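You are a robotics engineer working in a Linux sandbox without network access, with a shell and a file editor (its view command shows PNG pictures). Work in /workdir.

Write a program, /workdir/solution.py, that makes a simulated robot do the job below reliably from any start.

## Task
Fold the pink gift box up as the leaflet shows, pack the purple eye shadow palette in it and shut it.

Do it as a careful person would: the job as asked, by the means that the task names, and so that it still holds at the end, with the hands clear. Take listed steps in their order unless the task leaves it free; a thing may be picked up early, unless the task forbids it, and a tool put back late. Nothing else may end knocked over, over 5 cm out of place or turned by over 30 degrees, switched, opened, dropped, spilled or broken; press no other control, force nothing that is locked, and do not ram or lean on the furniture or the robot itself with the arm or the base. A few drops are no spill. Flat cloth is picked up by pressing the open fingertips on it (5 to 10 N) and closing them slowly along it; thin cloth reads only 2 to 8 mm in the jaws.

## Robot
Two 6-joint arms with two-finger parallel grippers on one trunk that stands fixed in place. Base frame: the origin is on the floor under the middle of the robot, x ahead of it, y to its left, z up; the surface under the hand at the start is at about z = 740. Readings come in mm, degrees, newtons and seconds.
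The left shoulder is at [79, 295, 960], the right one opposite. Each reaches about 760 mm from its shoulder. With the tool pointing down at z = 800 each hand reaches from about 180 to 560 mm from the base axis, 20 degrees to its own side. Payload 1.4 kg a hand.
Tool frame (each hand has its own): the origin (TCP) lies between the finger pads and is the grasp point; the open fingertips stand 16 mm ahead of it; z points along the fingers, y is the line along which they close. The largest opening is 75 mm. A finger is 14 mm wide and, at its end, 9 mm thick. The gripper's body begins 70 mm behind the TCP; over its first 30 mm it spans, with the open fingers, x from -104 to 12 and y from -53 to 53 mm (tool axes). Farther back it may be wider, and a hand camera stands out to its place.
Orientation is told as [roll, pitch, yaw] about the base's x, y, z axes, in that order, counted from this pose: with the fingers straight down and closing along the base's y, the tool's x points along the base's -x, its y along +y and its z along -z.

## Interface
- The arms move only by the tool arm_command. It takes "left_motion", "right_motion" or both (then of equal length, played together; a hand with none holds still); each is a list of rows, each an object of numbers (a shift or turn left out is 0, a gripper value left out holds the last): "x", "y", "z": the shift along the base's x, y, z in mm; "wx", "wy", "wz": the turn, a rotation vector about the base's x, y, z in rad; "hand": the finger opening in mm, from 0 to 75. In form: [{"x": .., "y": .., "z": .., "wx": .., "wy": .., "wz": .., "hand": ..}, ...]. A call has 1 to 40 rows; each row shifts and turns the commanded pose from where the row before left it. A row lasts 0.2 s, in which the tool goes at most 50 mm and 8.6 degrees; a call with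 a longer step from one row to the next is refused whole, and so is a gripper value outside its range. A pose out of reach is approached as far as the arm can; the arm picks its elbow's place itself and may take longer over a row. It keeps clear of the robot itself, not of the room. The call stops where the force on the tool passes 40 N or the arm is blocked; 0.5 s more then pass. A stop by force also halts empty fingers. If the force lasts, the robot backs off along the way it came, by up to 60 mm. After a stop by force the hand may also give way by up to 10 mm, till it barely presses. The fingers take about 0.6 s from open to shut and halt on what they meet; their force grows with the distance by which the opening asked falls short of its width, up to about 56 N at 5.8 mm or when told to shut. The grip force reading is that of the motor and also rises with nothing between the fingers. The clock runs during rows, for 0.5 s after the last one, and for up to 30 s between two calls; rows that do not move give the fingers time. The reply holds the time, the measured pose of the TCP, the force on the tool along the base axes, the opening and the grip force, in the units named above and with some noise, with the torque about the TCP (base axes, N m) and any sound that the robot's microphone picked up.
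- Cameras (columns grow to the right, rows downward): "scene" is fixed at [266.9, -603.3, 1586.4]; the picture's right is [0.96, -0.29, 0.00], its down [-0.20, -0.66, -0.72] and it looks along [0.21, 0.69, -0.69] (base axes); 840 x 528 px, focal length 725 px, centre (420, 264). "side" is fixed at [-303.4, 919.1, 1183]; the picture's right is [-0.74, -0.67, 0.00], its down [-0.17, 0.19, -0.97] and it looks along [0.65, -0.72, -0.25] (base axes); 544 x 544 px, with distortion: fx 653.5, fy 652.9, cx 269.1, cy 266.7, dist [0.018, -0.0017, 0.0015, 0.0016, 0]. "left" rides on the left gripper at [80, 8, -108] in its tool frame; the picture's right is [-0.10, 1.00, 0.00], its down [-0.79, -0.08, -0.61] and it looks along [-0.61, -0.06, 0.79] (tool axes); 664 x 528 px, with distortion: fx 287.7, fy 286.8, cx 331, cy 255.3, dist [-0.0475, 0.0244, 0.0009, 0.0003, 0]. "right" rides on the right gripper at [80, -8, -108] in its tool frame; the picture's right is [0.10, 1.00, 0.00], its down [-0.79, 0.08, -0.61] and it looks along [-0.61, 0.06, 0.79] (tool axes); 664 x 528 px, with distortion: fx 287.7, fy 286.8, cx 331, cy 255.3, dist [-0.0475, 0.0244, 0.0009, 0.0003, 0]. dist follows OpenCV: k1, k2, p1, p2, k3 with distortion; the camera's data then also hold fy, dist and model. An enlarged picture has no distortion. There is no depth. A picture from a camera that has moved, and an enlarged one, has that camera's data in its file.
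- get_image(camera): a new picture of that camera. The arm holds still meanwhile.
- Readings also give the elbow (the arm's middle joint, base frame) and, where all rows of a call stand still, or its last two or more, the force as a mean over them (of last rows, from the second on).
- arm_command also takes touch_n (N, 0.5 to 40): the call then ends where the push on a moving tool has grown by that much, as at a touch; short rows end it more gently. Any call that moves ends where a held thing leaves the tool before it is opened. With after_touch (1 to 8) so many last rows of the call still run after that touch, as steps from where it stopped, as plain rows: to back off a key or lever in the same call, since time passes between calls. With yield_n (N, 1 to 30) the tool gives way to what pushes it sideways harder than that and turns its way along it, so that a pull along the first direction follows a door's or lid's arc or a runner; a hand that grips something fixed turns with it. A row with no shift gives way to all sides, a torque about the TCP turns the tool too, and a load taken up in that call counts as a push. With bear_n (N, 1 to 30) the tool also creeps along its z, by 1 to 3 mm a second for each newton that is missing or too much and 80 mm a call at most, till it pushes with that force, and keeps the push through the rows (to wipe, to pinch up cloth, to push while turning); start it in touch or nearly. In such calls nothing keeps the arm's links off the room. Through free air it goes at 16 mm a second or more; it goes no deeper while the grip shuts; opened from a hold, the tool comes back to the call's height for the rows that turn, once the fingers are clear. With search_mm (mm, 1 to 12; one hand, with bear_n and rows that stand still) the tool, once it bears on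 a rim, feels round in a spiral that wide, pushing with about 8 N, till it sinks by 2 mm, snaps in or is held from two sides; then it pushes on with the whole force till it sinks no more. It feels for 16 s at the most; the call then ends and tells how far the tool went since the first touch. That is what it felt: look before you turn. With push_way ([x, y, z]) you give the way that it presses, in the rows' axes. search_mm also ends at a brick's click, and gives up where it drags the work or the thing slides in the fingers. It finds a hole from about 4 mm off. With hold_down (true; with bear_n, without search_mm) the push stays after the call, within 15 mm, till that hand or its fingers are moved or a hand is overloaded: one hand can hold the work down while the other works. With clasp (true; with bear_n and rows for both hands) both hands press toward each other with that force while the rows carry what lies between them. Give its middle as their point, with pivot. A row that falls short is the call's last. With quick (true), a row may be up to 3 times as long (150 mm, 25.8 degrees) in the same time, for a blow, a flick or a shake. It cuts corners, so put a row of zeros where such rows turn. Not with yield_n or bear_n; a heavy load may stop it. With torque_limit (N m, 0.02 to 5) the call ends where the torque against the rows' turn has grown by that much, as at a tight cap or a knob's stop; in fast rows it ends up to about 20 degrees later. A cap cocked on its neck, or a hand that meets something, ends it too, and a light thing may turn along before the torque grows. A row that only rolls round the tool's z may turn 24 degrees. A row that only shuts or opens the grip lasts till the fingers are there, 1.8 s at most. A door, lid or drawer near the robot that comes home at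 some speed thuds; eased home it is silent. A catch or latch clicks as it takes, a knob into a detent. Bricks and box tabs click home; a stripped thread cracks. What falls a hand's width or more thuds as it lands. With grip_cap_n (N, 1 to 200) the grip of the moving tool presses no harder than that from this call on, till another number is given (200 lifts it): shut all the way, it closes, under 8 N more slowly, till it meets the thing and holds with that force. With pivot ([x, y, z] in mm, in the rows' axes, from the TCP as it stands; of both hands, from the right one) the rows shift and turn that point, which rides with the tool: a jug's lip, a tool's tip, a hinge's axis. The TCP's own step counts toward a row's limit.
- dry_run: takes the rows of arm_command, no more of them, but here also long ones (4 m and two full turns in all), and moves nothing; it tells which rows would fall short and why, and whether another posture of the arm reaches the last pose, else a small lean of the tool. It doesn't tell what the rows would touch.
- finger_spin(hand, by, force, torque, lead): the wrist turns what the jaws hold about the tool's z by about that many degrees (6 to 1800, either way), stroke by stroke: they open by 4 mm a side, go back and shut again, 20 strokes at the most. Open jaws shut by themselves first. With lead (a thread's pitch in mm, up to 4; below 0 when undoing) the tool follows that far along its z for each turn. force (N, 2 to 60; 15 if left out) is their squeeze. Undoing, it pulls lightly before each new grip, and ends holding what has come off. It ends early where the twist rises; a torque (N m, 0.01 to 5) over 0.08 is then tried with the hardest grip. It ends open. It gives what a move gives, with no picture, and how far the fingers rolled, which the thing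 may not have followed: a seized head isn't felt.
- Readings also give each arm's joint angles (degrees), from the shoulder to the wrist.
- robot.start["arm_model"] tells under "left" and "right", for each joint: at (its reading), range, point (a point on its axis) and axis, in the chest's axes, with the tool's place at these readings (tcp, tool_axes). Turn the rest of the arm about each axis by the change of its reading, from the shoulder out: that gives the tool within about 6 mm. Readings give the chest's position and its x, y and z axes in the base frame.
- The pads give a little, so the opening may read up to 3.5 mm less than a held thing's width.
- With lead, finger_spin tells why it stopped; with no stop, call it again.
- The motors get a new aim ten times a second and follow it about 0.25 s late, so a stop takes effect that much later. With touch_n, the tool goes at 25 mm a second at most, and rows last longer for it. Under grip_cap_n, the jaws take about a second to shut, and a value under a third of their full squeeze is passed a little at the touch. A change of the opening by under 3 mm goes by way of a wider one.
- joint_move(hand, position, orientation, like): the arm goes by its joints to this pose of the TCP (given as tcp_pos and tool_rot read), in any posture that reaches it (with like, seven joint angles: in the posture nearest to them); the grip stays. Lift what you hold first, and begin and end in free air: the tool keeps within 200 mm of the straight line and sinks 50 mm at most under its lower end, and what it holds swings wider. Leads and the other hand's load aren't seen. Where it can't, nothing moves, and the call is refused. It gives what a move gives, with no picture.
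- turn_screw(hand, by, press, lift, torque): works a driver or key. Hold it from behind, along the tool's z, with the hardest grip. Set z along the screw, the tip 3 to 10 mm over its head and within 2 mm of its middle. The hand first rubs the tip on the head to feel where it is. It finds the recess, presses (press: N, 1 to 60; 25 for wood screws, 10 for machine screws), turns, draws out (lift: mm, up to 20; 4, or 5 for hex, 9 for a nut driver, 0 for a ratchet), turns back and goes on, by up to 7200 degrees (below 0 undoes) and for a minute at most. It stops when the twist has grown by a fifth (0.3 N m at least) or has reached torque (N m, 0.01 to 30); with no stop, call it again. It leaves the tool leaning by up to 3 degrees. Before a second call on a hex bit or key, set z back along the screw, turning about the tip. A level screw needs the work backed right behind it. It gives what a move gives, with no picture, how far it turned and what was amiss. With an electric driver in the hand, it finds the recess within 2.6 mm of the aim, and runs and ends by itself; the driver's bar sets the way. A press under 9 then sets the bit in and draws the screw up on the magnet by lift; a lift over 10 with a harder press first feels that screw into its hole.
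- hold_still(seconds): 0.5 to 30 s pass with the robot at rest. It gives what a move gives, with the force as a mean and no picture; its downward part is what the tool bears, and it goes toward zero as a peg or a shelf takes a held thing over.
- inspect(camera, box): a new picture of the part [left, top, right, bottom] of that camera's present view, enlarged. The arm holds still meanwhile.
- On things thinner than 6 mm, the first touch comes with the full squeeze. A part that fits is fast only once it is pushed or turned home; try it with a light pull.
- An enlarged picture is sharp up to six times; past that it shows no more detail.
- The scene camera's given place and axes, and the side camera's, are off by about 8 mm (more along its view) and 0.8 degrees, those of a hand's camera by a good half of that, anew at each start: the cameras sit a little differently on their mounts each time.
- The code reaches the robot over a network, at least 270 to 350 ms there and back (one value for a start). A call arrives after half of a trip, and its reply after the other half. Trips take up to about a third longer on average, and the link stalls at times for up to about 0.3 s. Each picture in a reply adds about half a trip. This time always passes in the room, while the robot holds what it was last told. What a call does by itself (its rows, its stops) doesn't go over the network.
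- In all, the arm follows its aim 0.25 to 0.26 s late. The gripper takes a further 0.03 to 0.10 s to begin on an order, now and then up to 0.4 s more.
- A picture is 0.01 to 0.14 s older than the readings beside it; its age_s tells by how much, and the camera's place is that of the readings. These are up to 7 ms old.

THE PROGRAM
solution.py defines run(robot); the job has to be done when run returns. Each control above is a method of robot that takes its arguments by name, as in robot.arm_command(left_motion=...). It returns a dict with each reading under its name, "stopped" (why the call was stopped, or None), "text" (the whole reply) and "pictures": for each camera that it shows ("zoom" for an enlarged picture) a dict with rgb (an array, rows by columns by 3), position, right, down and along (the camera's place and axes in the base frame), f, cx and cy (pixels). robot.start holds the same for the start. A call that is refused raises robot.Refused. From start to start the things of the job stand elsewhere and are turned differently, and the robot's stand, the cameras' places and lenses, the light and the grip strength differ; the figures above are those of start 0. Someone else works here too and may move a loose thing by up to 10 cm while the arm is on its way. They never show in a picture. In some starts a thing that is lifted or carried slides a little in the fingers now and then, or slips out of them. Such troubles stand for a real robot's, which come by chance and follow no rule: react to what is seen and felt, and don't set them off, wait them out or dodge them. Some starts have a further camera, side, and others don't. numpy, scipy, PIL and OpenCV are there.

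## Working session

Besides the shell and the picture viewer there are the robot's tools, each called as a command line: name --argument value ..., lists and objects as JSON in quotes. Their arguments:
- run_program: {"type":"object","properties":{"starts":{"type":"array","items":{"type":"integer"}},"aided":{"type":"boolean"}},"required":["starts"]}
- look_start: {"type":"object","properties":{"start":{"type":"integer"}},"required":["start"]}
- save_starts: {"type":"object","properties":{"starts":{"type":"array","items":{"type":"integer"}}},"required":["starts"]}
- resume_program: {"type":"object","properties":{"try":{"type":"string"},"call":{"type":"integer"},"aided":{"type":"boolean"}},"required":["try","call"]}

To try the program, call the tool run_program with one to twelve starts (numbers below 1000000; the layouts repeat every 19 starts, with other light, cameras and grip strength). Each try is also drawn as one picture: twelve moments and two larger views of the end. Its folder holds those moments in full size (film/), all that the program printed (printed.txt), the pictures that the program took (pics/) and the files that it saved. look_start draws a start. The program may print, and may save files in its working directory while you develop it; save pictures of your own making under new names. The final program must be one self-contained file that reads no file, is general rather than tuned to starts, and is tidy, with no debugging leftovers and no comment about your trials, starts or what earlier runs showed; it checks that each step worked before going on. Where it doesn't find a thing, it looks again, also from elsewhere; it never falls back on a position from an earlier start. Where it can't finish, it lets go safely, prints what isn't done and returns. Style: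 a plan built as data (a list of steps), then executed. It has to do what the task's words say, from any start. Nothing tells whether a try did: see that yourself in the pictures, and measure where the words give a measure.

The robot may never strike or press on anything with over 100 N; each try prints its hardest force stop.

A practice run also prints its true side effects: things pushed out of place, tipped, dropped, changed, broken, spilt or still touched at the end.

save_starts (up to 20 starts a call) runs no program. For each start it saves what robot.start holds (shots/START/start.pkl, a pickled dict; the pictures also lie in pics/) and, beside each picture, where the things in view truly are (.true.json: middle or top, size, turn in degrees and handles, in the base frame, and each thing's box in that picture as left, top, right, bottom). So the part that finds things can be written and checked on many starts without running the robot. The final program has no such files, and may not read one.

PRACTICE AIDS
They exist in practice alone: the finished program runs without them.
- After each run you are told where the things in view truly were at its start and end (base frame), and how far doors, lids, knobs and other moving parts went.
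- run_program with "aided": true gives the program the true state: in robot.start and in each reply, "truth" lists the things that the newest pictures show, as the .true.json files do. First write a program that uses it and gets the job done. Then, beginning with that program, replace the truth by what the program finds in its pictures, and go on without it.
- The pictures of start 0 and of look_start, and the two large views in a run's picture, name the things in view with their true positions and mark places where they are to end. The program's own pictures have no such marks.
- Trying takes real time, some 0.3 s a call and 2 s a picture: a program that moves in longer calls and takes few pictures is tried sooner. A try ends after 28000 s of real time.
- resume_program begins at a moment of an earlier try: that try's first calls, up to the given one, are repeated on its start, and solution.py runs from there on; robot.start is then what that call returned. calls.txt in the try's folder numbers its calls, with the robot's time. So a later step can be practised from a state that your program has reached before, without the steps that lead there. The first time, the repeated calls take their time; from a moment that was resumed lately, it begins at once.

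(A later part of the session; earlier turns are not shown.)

View /tmp/m.png

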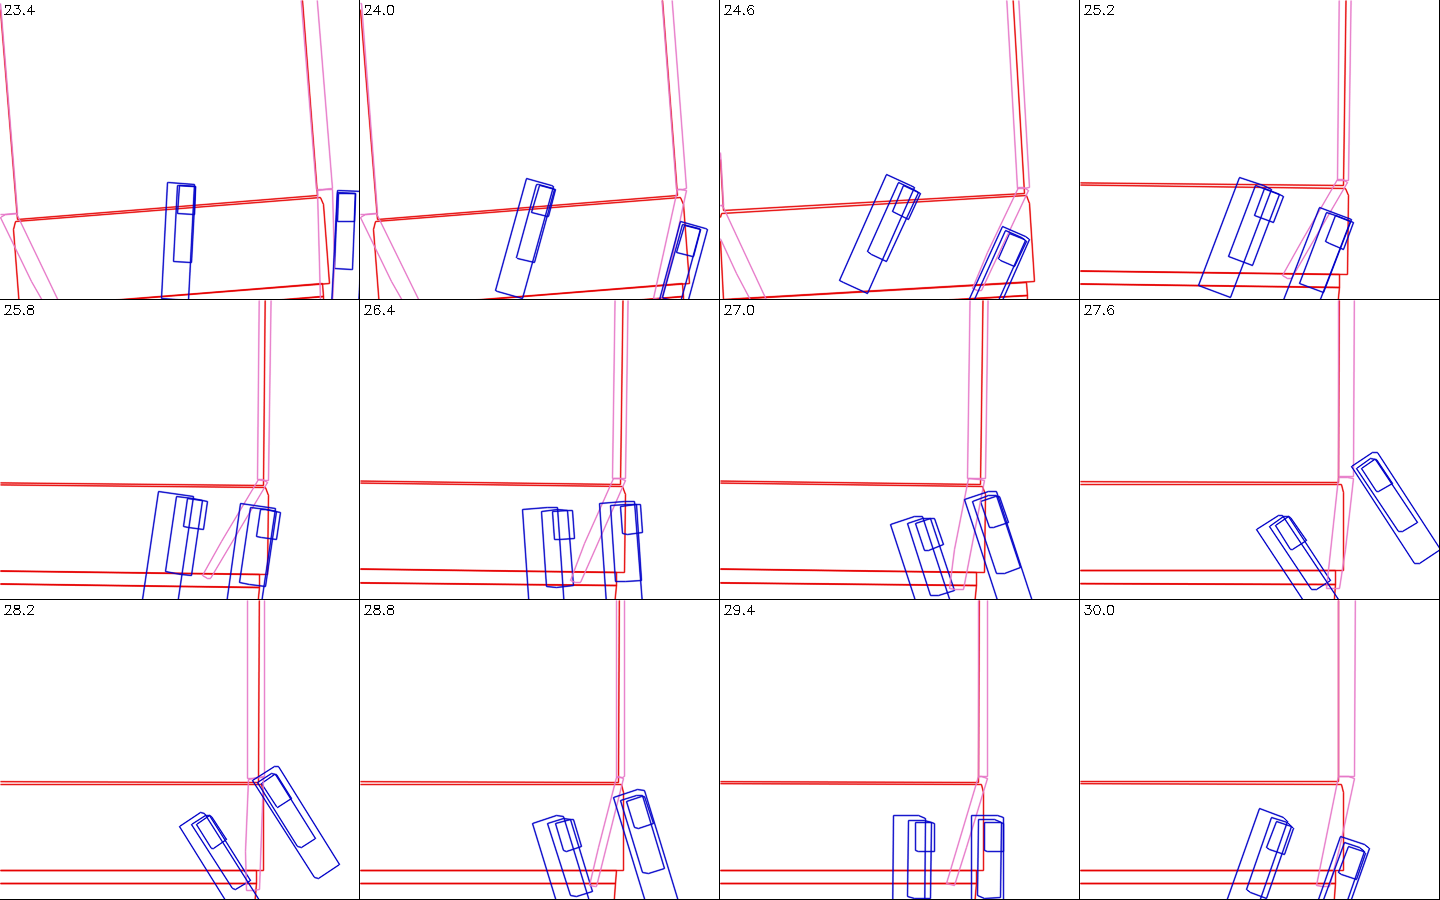

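```bash
cd /workdir && ls && wc -l *.py
```

```text
__pycache__
core.py
dev.py
lab.py
mont.py
pics
resume.txt
runs
see.py
shots
skills.py
solution.py
start0
vis.py
xlib.py
  279 core.py
   62 dev.py
  136 lab.py
   17 mont.py
   48 see.py
   92 skills.py
   19 solution.py
  119 vis.py
   74 xlib.py
  846 total
```

```bash
cd /workdir && cat core.py skills.py
```

```text
import numpy as np, cv2, pickle, time
from scipy.spatial.transform import Rotation

HANDS = ("left", "right")
TABLE = 740.0


def vec(*a):
    return np.array(a, float)


def shift(x=0.0, y=0.0, z=0.0):
    T = np.eye(4)
    T[:3, 3] = x, y, z
    return T


def _turn(i, j, deg):
    T = np.eye(4)
    c, s = np.cos(np.radians(deg)), np.sin(np.radians(deg))
    T[i, i], T[i, j], T[j, i], T[j, j] = c, -s, s, c
    return T


def rx(deg):
    return _turn(1, 2, deg)


def ry(deg):
    return _turn(2, 0, deg)


def rz(deg):
    return _turn(0, 1, deg)


def twist(x):
    """Pose from a shift (mm) and a rotation vector (degrees)."""
    T = shift(*x[:3])
    T[:3, :3] = cv2.Rodrigues(np.radians(np.array(x[3:6], float)))[0]
    return T


def untwist(T):
    return np.r_[T[:3, 3], np.degrees(Rotation.from_matrix(T[:3, :3]).as_rotvec())]


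def inv(T):
    I = np.eye(4)
    I[:3, :3] = T[:3, :3].T
    I[:3, 3] = -T[:3, :3].T @ T[:3, 3]
    return I


def apply(T, P):
    return np.asarray(P, float) @ T[:3, :3].T + T[:3, 3]


def gap(A, B):
    """Shift and turn, in the common outer frame, that lead from pose A to pose B."""
    return np.r_[B[:3, 3] - A[:3, 3], untwist(B @ inv(A))[3:]]


def blend(A, B, u):
    d = gap(A, B) * u
    T = twist(np.r_[0, 0, 0, d[3:]]) @ A
    T[:3, 3] = A[:3, 3] + d[:3]
    return T


DOWN = ry(180)
TIP = shift(z=16)
LINKS = (20.0, 264.0, 252.2, 74.0)
ELBOW_BEND = 13.76
WRIST_TO_TIP = shift(44, 0, 166.3) @ TIP
Q_LOW, Q_HIGH = vec(-148, -88, 18, -88, -88, -118), vec(148, 118, 175, 88, 88, 118)
STIFFNESS = np.radians(vec(80, 80, 80, 10, 10, 10))
STICTION = vec(0.1, 0.3, 0.2, 0.2, 0.15, 0.15)
CAL_MEAN = np.r_[np.zeros(18), 0.05, 0.05, 0.15, 0.5, 0.5, 0.5]
CAL_SPREAD = np.r_[2, 2, 2, 4, 3, 4, 4, 4, 4, .5, .5, .5, 10, 10, 5, 1, 1, .5, .01, .08, .1, .2, .2, .01]


class Arm:
    def __init__(self, hand, start):
        self.hand, self.sign = hand, (-1 if hand == "left" else 1)
        self.root = shift(60, -300 * self.sign, 960)
        self.cal = CAL_MEAN.copy()
        along, right = vec(-0.609, 0.06 * self.sign, 0.791), vec(0.0975 * self.sign, 0.995, 0)
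        along /= np.linalg.norm(along)
        right -= along * (right @ along)
        right /= np.linalg.norm(right)
        self.mount = shift(80, -8 * self.sign, -124)
        self.mount[:3, :3] = np.array([right, np.cross(along, right), along]).T
        self.read(start)
        self.aim_q = self.q.copy()
        self.bias = np.zeros(6)
        self.drag = np.zeros(6)
        self.goal, self.push = self.pose(), np.zeros(6)
        self.opening, self.lost = self.width, False

    def read(self, reply):
        h, j = self.hand, reply[self.hand + "_joint angles"]
        self.q = vec(self.sign * j[0], j[1], j[3], j[4], self.sign * (j[5] - 90), self.sign * j[6])
        r = reply[h + "_tool_rot"]
        q = self.solve(shift(*reply[h + "_tcp_pos"]) @ rz(r[2]) @ ry(r[1]) @ rx(r[0]) @ DOWN @ TIP)
        if q is not None and np.abs(q - self.q).max() < 0.5:
            self.q = (self.q + q) / 2
        self.width = reply[h + "_grip_width"]

    def resync(self):
        self.aim_q, self.drag = self.q.copy(), np.zeros(6)
        self.goal, self.push, self.opening, self.lost = self.pose(), np.zeros(6), -9, True

    def chain(self, q):
        steps = (rz(q[0]), shift(LINKS[0]) @ ry(q[1]), shift(z=LINKS[1]) @ ry(q[2] - ELBOW_BEND),
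                 shift(z=LINKS[2]) @ ry(q[3] + ELBOW_BEND), shift(z=LINKS[3]) @ rx(q[4]), rz(q[5]), WRIST_TO_TIP)
        frames = [self.root]
        for step in steps:
            frames.append(frames[-1] @ step)
        return np.array(frames[1:])

    def solve(self, T):
        w = (inv(self.root) @ T @ inv(WRIST_TO_TIP))[:3, 3]
        heading = np.degrees(np.arctan2(w[1], w[0]))
        M = (rz(-heading) @ T)[:3, :3]
        pitch = np.arctan2(M[0, 2], M[2, 2]) % (2 * np.pi)
        r, z = np.hypot(w[0], w[1]) - LINKS[0] - LINKS[3] * np.sin(pitch), w[2] - LINKS[3] * np.cos(pitch)
        c = (r * r + z * z - LINKS[1] ** 2 - LINKS[2] ** 2) / (2 * LINKS[1] * LINKS[2])
        if abs(c) > 1:
            return None
        elbow = np.arccos(c)
        shoulder = np.arctan2(r, z) - np.arctan2(LINKS[2] * np.sin(elbow), LINKS[1] + LINKS[2] * c)
        q = np.degrees(vec(0, shoulder, elbow, pitch - shoulder - elbow, -np.arcsin(M[1, 2]), np.arctan2(M[1, 0], M[1, 1])))
        return q + vec(heading, 0, ELBOW_BEND, -ELBOW_BEND, 0, 0)

    def levers(self, q):
        """Joint torques (N m) for each newton at the fingertips, and those of the arm's weight."""
        C = self.chain(q)
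        P, axes = C[:, :3, 3], C[np.arange(6), :3, [2, 1, 1, 1, 0, 2]]
        centres = np.array([(P[1] + P[2]) / 2, (P[2] + P[3]) / 2, (P[3] + P[4]) / 2, P[4], P[4] + 70 * axes[5]])
        weights = -9.81 * np.triu(np.ones((6, 6)))[:, 1:] * vec(1.2, 1.0, 0.45, 0.4, 0.6)
        arm = (weights[:, :, None] * (centres[None] - P[:6, None])).sum(1)
        return np.c_[np.cross(axes, P[6] - P[:6]), axes] / 1000, (axes[:, 0] * arm[:, 1] - axes[:, 1] * arm[:, 0]) / 1000

    def _slip(self, cal):
        return self.root @ twist(cal[12:18]) @ inv(self.root)

    def true_pose(self, q, torque, cal=None):
        cal = self.cal if cal is None else cal
        return self._slip(cal) @ self.chain(q + cal[:6] + cal[18:] * torque)[6]

    def pose(self):
        J, weight = self.levers(self.q)
        return self.true_pose(self.q, weight - self.load())

    def load(self):
        """Joint torques with which the arm pushes on things."""
        lag = self.aim_q - self.bias - self.q
        return (lag - np.clip(lag, -STICTION, STICTION)) * STIFFNESS

    def camera(self, cal=None):
        return self.mount @ twist((self.cal if cal is None else cal)[6:12])

    def plan(self, T, push):
        """Motor angles at which the fingertips truly are at T, and the aim that makes them push so."""
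        q = self.solve(inv(self._slip(self.cal)) @ T)
        if q is None:
            return None, None
        J, weight = self.levers(q)
        q = q - self.cal[:6] - self.cal[18:] * (weight - J @ push)
        return q, q + J @ push / STIFFNESS

    def margin(self, T, push=np.zeros(6)):
        q = self.plan(T, push)[1]
        return -99 if q is None else min((q - Q_LOW).min(), (Q_HIGH - q).min())

    def force(self):
        """Push of the fingertips, from how far the joints lag behind their aim."""
        J = self.levers(self.q)[0][:, :3]
        w = 1 / (STICTION * STIFFNESS + 0.03)
        return np.linalg.lstsq(J * w[:, None], (self.aim_q - self.bias - self.q) * STIFFNESS * w, rcond=None)[0]

    def wrench(self):
        return np.linalg.solve(self.levers(self.q)[0], (self.aim_q - self.bias - self.q) * STIFFNESS)


class Trouble(Exception):
    pass


class Way:
    """A way point of the fingertips."""
    def __init__(self, T, push=(0, 0, 0), opening=None, speed=60, at=None, moment=(0, 0, 0), time=0):
        lever = np.zeros(3) if at is None else at - T[:3, 3]
        self.push = np.array(push, float) if len(push) == 6 else np.r_[push, np.cross(lever, push) + moment]
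        self.T, self.opening, self.speed, self.time = T, opening, speed, time


class Body:
    def __init__(self, robot):
        self.robot = robot
        self.arms = {h: Arm(h, robot.start) for h in HANDS}
        self.reply = robot.start
        self.heard = []

    def take(self, reply):
        self.reply = reply
        for arm in self.arms.values():
            arm.read(reply)

    def _track(self, arm, ways):
        out, T, push, opening = [], arm.goal, arm.push, None
        for way in ways:
            d = gap(T, way.T)
            n = int(np.ceil(max(1, np.linalg.norm(d[:3]) / (0.2 * way.speed), np.linalg.norm(d[3:]) / min(7, 0.07 * way.speed),
                                np.linalg.norm((way.push - push)[:3]) / 2.5, way.time / 0.2) - 1e-6))
            for u in np.arange(1, n + 1) / n:
                width = way.opening if opening is None or way.opening is None else opening + u * (way.opening - opening)
                out.append((blend(T, way.T, u), push + u * (way.push - push), width))
            T, push, opening = way.T, way.push, way.opening
        return out

    def _rows(self, arm, track):
        rows, states = [], []
        last_q, aim, drag, opening = arm.plan(arm.goal, arm.push)[0], arm.aim_q, arm.drag, arm.opening
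        for T, push, width in track:
            q, want = arm.plan(T, push)
            if q is None or (want < Q_LOW - 2).any() or (want > Q_HIGH - 1).any():
                raise Trouble("the %s arm cannot reach %s" % (arm.hand, T[:3, 3].round()))
            drag = np.clip(drag + (q - last_q), -STICTION, STICTION)
            want = want + drag + arm.bias
            d = gap(arm.chain(aim)[6] @ inv(TIP), arm.chain(want)[6] @ inv(TIP))
            row = dict(zip(("x", "y", "z", "wx", "wy", "wz"), map(float, np.r_[d[:3], np.radians(d[3:])])))
            if width is not None and (abs(width - opening) >= 3 or (width in (0, 75) and width != opening)):
                row["hand"] = opening = float(np.clip(width, 0, 75))
            rows.append(row)
            states.append((T, push, opening, want, drag))
            last_q, aim = q, want
        return rows, states

    def move(self, cap=None, **ways):
        options = {} if cap is None else {"grip_cap_n": cap}
        tracks = {h: self._track(self.arms[h], w) for h, w in ways.items()}
        n = max(map(len, tracks.values()))
        plans = {h: self._rows(self.arms[h], t + t[-1:] * (n - len(t))) for h, t in tracks.items()}
        for i in range(0, n, 40):
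            self.take(self.robot.arm_command(**{h + "_motion": rows[i:i + 40] for h, (rows, _) in plans.items()}, **options))
            extra = [l[:150] for l in self.reply["text"].split("\n") if l and not l.startswith(("left_", "right_", "chest", "clock")) and "joints allow" not in l and "stops so far" not in l]
            if extra:
                print("   NOTE", self.robot.calls, extra)
            for h, (_, states) in plans.items():
                arm = self.arms[h]
                arm.goal, arm.push, arm.opening, arm.aim_q, arm.drag = states[min(i + 40, n) - 1]
            if self.reply["stopped"] or "short" in self.reply["text"]:
                for h in plans:
                    self.arms[h].resync()
                return False
        return True

    def free(self, cap=None, **ways):
        """A move that ends in free air, where the readings show what the motors aim at."""
        done = self.move(cap, **ways)
        for h in ways:
            arm = self.arms[h]
            if done and arm.lost:
                arm.aim_q, arm.lost = arm.q + arm.drag + arm.bias, False
                arm.goal = arm.pose()
        return done

    def settle(self, hand, within=1.0, tries=3):
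        """In free air: bring the fingertips to their goal in spite of the joints' friction."""
        arm = self.arms[hand]
        for _ in range(tries):
            if np.linalg.norm(gap(arm.pose(), arm.goal)[:3]) < within:
                break
            miss = arm.plan(arm.goal, arm.push)[0] - arm.q
            keep, arm.bias = arm.bias, arm.bias + miss
            self.move(**{hand: [Way(arm.goal, arm.push)]})
            arm.bias = keep
from core import *
sind=lambda a:np.sin(np.radians(a)); cosd=lambda a:np.cos(np.radians(a))
CARD=3.0
FLAPS={'sideR':((76.5,0),0,43),'sideL':((-76.5,0),180,43),'wingR':((72,163),0,35),'wingL':((-72,163),180,35),'flap':((0,202.5),90,34.2),'inner':((0,-103),-90,44)}
def flat(p): return shift(p[0],p[1],TABLE)@rz(p[2])
class Worker:
    def __init__(s,body,eyes): s.body,s.eyes,s.arms=body,eyes,body.arms; s.verbose=1
    def go(s,hand,*ways,cap=None): return s.body.move(cap,**{hand:list(ways)})
    def fly(s,hand,*ways,cap=None): return s.body.free(cap,**{hand:list(ways)})
    def show(s,tag,hand,H,*names):
        if not s.verbose: return
        a=s.arms[hand]; T=inv(H)@a.pose(); r=s.body.robot
        print(r.calls,tag,T[:3,3].round(),'tilt %.0f'%np.degrees(np.arcsin(T[0,2])),'F',(H[:3,:3].T@a.force()).round(),'w %.1f g %.0f'%(a.width,s.body.reply[hand+'_grasp_force']),r.ang(*names),r.box().round())
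    def hinge(s,name):
        (x,y),turn,_=FLAPS[name]
        return s.eyes.base()@shift(x,y,CARD/2)@rz(turn)
    def grip_side(s,hand,poses,options=(90,-90)):
        arm=s.arms[hand]
        return max((rz(g)@DOWN for g in options),key=lambda G:min(arm.margin(T@G) for T in poses))
    def travel(s,hand,T,opening=None,height=830):
        """Up, over (turning the wrist the way its range allows) and down to T."""
        arm=s.arms[hand]; a,b=arm.goal,T
        near=np.linalg.norm(gap(a,b)[:2])<25 and np.linalg.norm(gap(a,b)[3:])<40
        top=lambda P:shift(z=max(0,height-P[2,3]))@P
        ways=[]
        if not near:
            a,b=top(a),top(b); qa,qb=arm.plan(a,np.zeros(6))[0],arm.plan(b,np.zeros(6))[0]
            if qa is None or qb is None: raise Trouble('no way for the %s arm'%hand)
            ways=[Way(a,speed=150)]
            n=int(np.abs(qb-qa).max()//15)+1
            for u in np.arange(1,n+1)/n:
                q=qa+u*(qb-qa); ways.append(Way(top(arm.true_pose(q,arm.levers(q)[1])),opening=opening,speed=200))
        return s.fly(hand,*ways,Way(T,opening=opening,speed=120))
    def prise(s,hand,name,rest,P=22,cap=15,fx=3,top=90,speed=50):
        """One fingertip stands on the card, the other takes the flap's edge and rolls it up."""
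        D=FLAPS[name][2]; H=s.hinge(name); arm=s.arms[hand]
        G=s.grip_side(hand,[H@ry(-t) for t in(0,45)])
        span=lambda a,t,w,z=1.5:H@shift(a,0,z)@ry(-t)@shift(8+w/2)@G
        down=lambda p,x=0:H[:3,:3]@vec(x,0,-p); at=lambda x:apply(H,[x,0,1.5])
        edge=D*cosd(rest); a=edge-76; lift=max(D*sind(rest)-1,0)
        def hook(a,phi):
            E=vec(D*cosd(phi)+1.5*sind(phi)-a,D*sind(phi)-1.5*cosd(phi)-1.5); d=np.linalg.norm(E)
            return np.degrees(np.arctan2(E[1],E[0])-np.arcsin(lift/d)),np.sqrt(d*d-lift**2)-8
        s.travel(hand,span(a,-3,75,12+lift),75)
        s.go(hand,Way(span(a,-3,75,1),speed=30),Way(span(a,-3,75,1),down(P),at=at(a+22)))
        s.go(hand,Way(span(a,-3,edge-8-a),down(P,-fx),opening=0,at=at(a+22),time=.6),cap=cap); s.show('shut',hand,H,name)
        a=edge-8-arm.width
        angles=(3,15,28,38) if rest<5 else np.linspace(rest+3,top,6)
        ok=s.go(hand,*[Way(span(a,*hook(a,phi)),down(P-max(0,phi-50)/10,-fx),at=at(a+2),speed=speed) for phi in angles]); s.show('roll',hand,H,name)
        T=arm.pose()
        s.go(hand,Way(arm.goal,arm.push,opening=75),Way(T,speed=100),cap=200)
        s.fly(hand,Way(shift(z=25)@T,speed=100),Way(span(-25,0,75,50),speed=100)); s.show('free',hand,H,name)
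    def bend(s,hand,name,rest,to=143,hold=0,r=18):
        """Pinch the flap and bend it over with the wrist."""
        H=s.hinge(name); arm=s.arms[hand]
        G=s.grip_side(hand,[H@ry(-t) for t in(-25,to-90)])
        pin=lambda phi,r=r:H@ry(90-phi)@shift(z=r)@G; down=lambda p:vec(0,0,-p); at=H[:3,3]
        phi=min(rest+18,90)
        s.travel(hand,pin(phi,62),46); s.go(hand,Way(pin(phi)))
        s.go(hand,Way(pin(phi),opening=0,time=.8),cap=200); s.show('pinch',hand,H,name)
        M=lambda p:-H[:3,1]*7.8*(.425*p+7.5)*np.clip((p-rest)/40,0,1)
        s.go(hand,*[Way(pin(p),down(7),at=at,moment=M(p),speed=70) for p in np.linspace(phi+5,to,6)]); s.show('bent',hand,H,name)
        if hold: s.body.take(s.body.robot.hold_still(seconds=hold)); s.show('held',hand,H,name)
        back=.575*(to-13)+5
        s.go(hand,*[Way(pin(p),down(4),at=at,speed=90) for p in np.linspace(to-10,back,4)],Way(pin(back),opening=40,time=.6))
        s.fly(hand,Way(pin(back,62),speed=100)); s.show('free',hand,H,name)
    def fold(s,hand,name,to=143,hold=0):
        for _ in range(4):
            s.eyes.look(); rest=s.eyes.angle(name)
            if rest>30: break
            s.prise(hand,name,rest)
        else: raise Trouble('%s does not rise'%name)
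        if to: s.bend(hand,name,rest,to,hold)
    def ear(s,hand,name,P=15,hold=0):
        """One fingertip stands on the base, the other swings the ear in."""
        sx,sy=(1 if name[-1]=='R' else -1),(1 if name[0]=='b' else -1); arm=s.arms[hand]
        A=s.eyes.base()@shift(sx*(76.5-62),sy*53.2,CARD)
        G=rz(90*sx*sy)@DOWN; frame=lambda yaw:A@rz(90-90*sx+yaw*sx*sy)
        span=lambda yaw,w,t,z=0:frame(yaw)@shift(-8,0,z)@ry(-t)@shift(8+w/2)@G
        press=lambda yaw,w,t,p=P,**k:Way(span(yaw,w,t),(0,0,-p),at=apply(frame(yaw),[-8,0,0]),opening=w,**k)
        s.travel(hand,span(0,75,0,58),75); s.body.settle(hand,1.5)
        s.go(hand,Way(span(0,75,0),speed=50),press(0,75,1),cap=200); s.show('down',hand,A,name)
        s.go(hand,*[press(*k,speed=70) for k in((18,72,3),(28,58,6),(30,42,12),(22,30,14),(0,26,14),(-22,30,8),(-30,44,4))]); s.show('bent',hand,A,name,'side'+name[-1])
        if hold: s.body.take(s.body.robot.hold_still(seconds=hold))
        s.go(hand,press(-22,30,8,speed=100),press(0,26,8,speed=100),press(25,32,5,p=P*.6,speed=100),press(32,40,4,p=0,speed=100))
        s.fly(hand,Way(span(32,40,4,62),speed=100)); s.show('free',hand,A,name,'side'+name[-1])
class Truth:
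    def __init__(s,robot,off=np.zeros(3),dz=0): s.robot,s.off,s.dz=robot,off,dz
    def look(s):
        if s.robot.T['box']['at']!=s.robot.clock: s.robot.get_image(camera='scene')
    def base(s): return flat(s.robot.box()+s.off)@shift(z=s.dz)
    def angle(s,n): return s.robot.T[n]['now']+(s.robot.T['top']['now'] if n=='inner' else 0)
```

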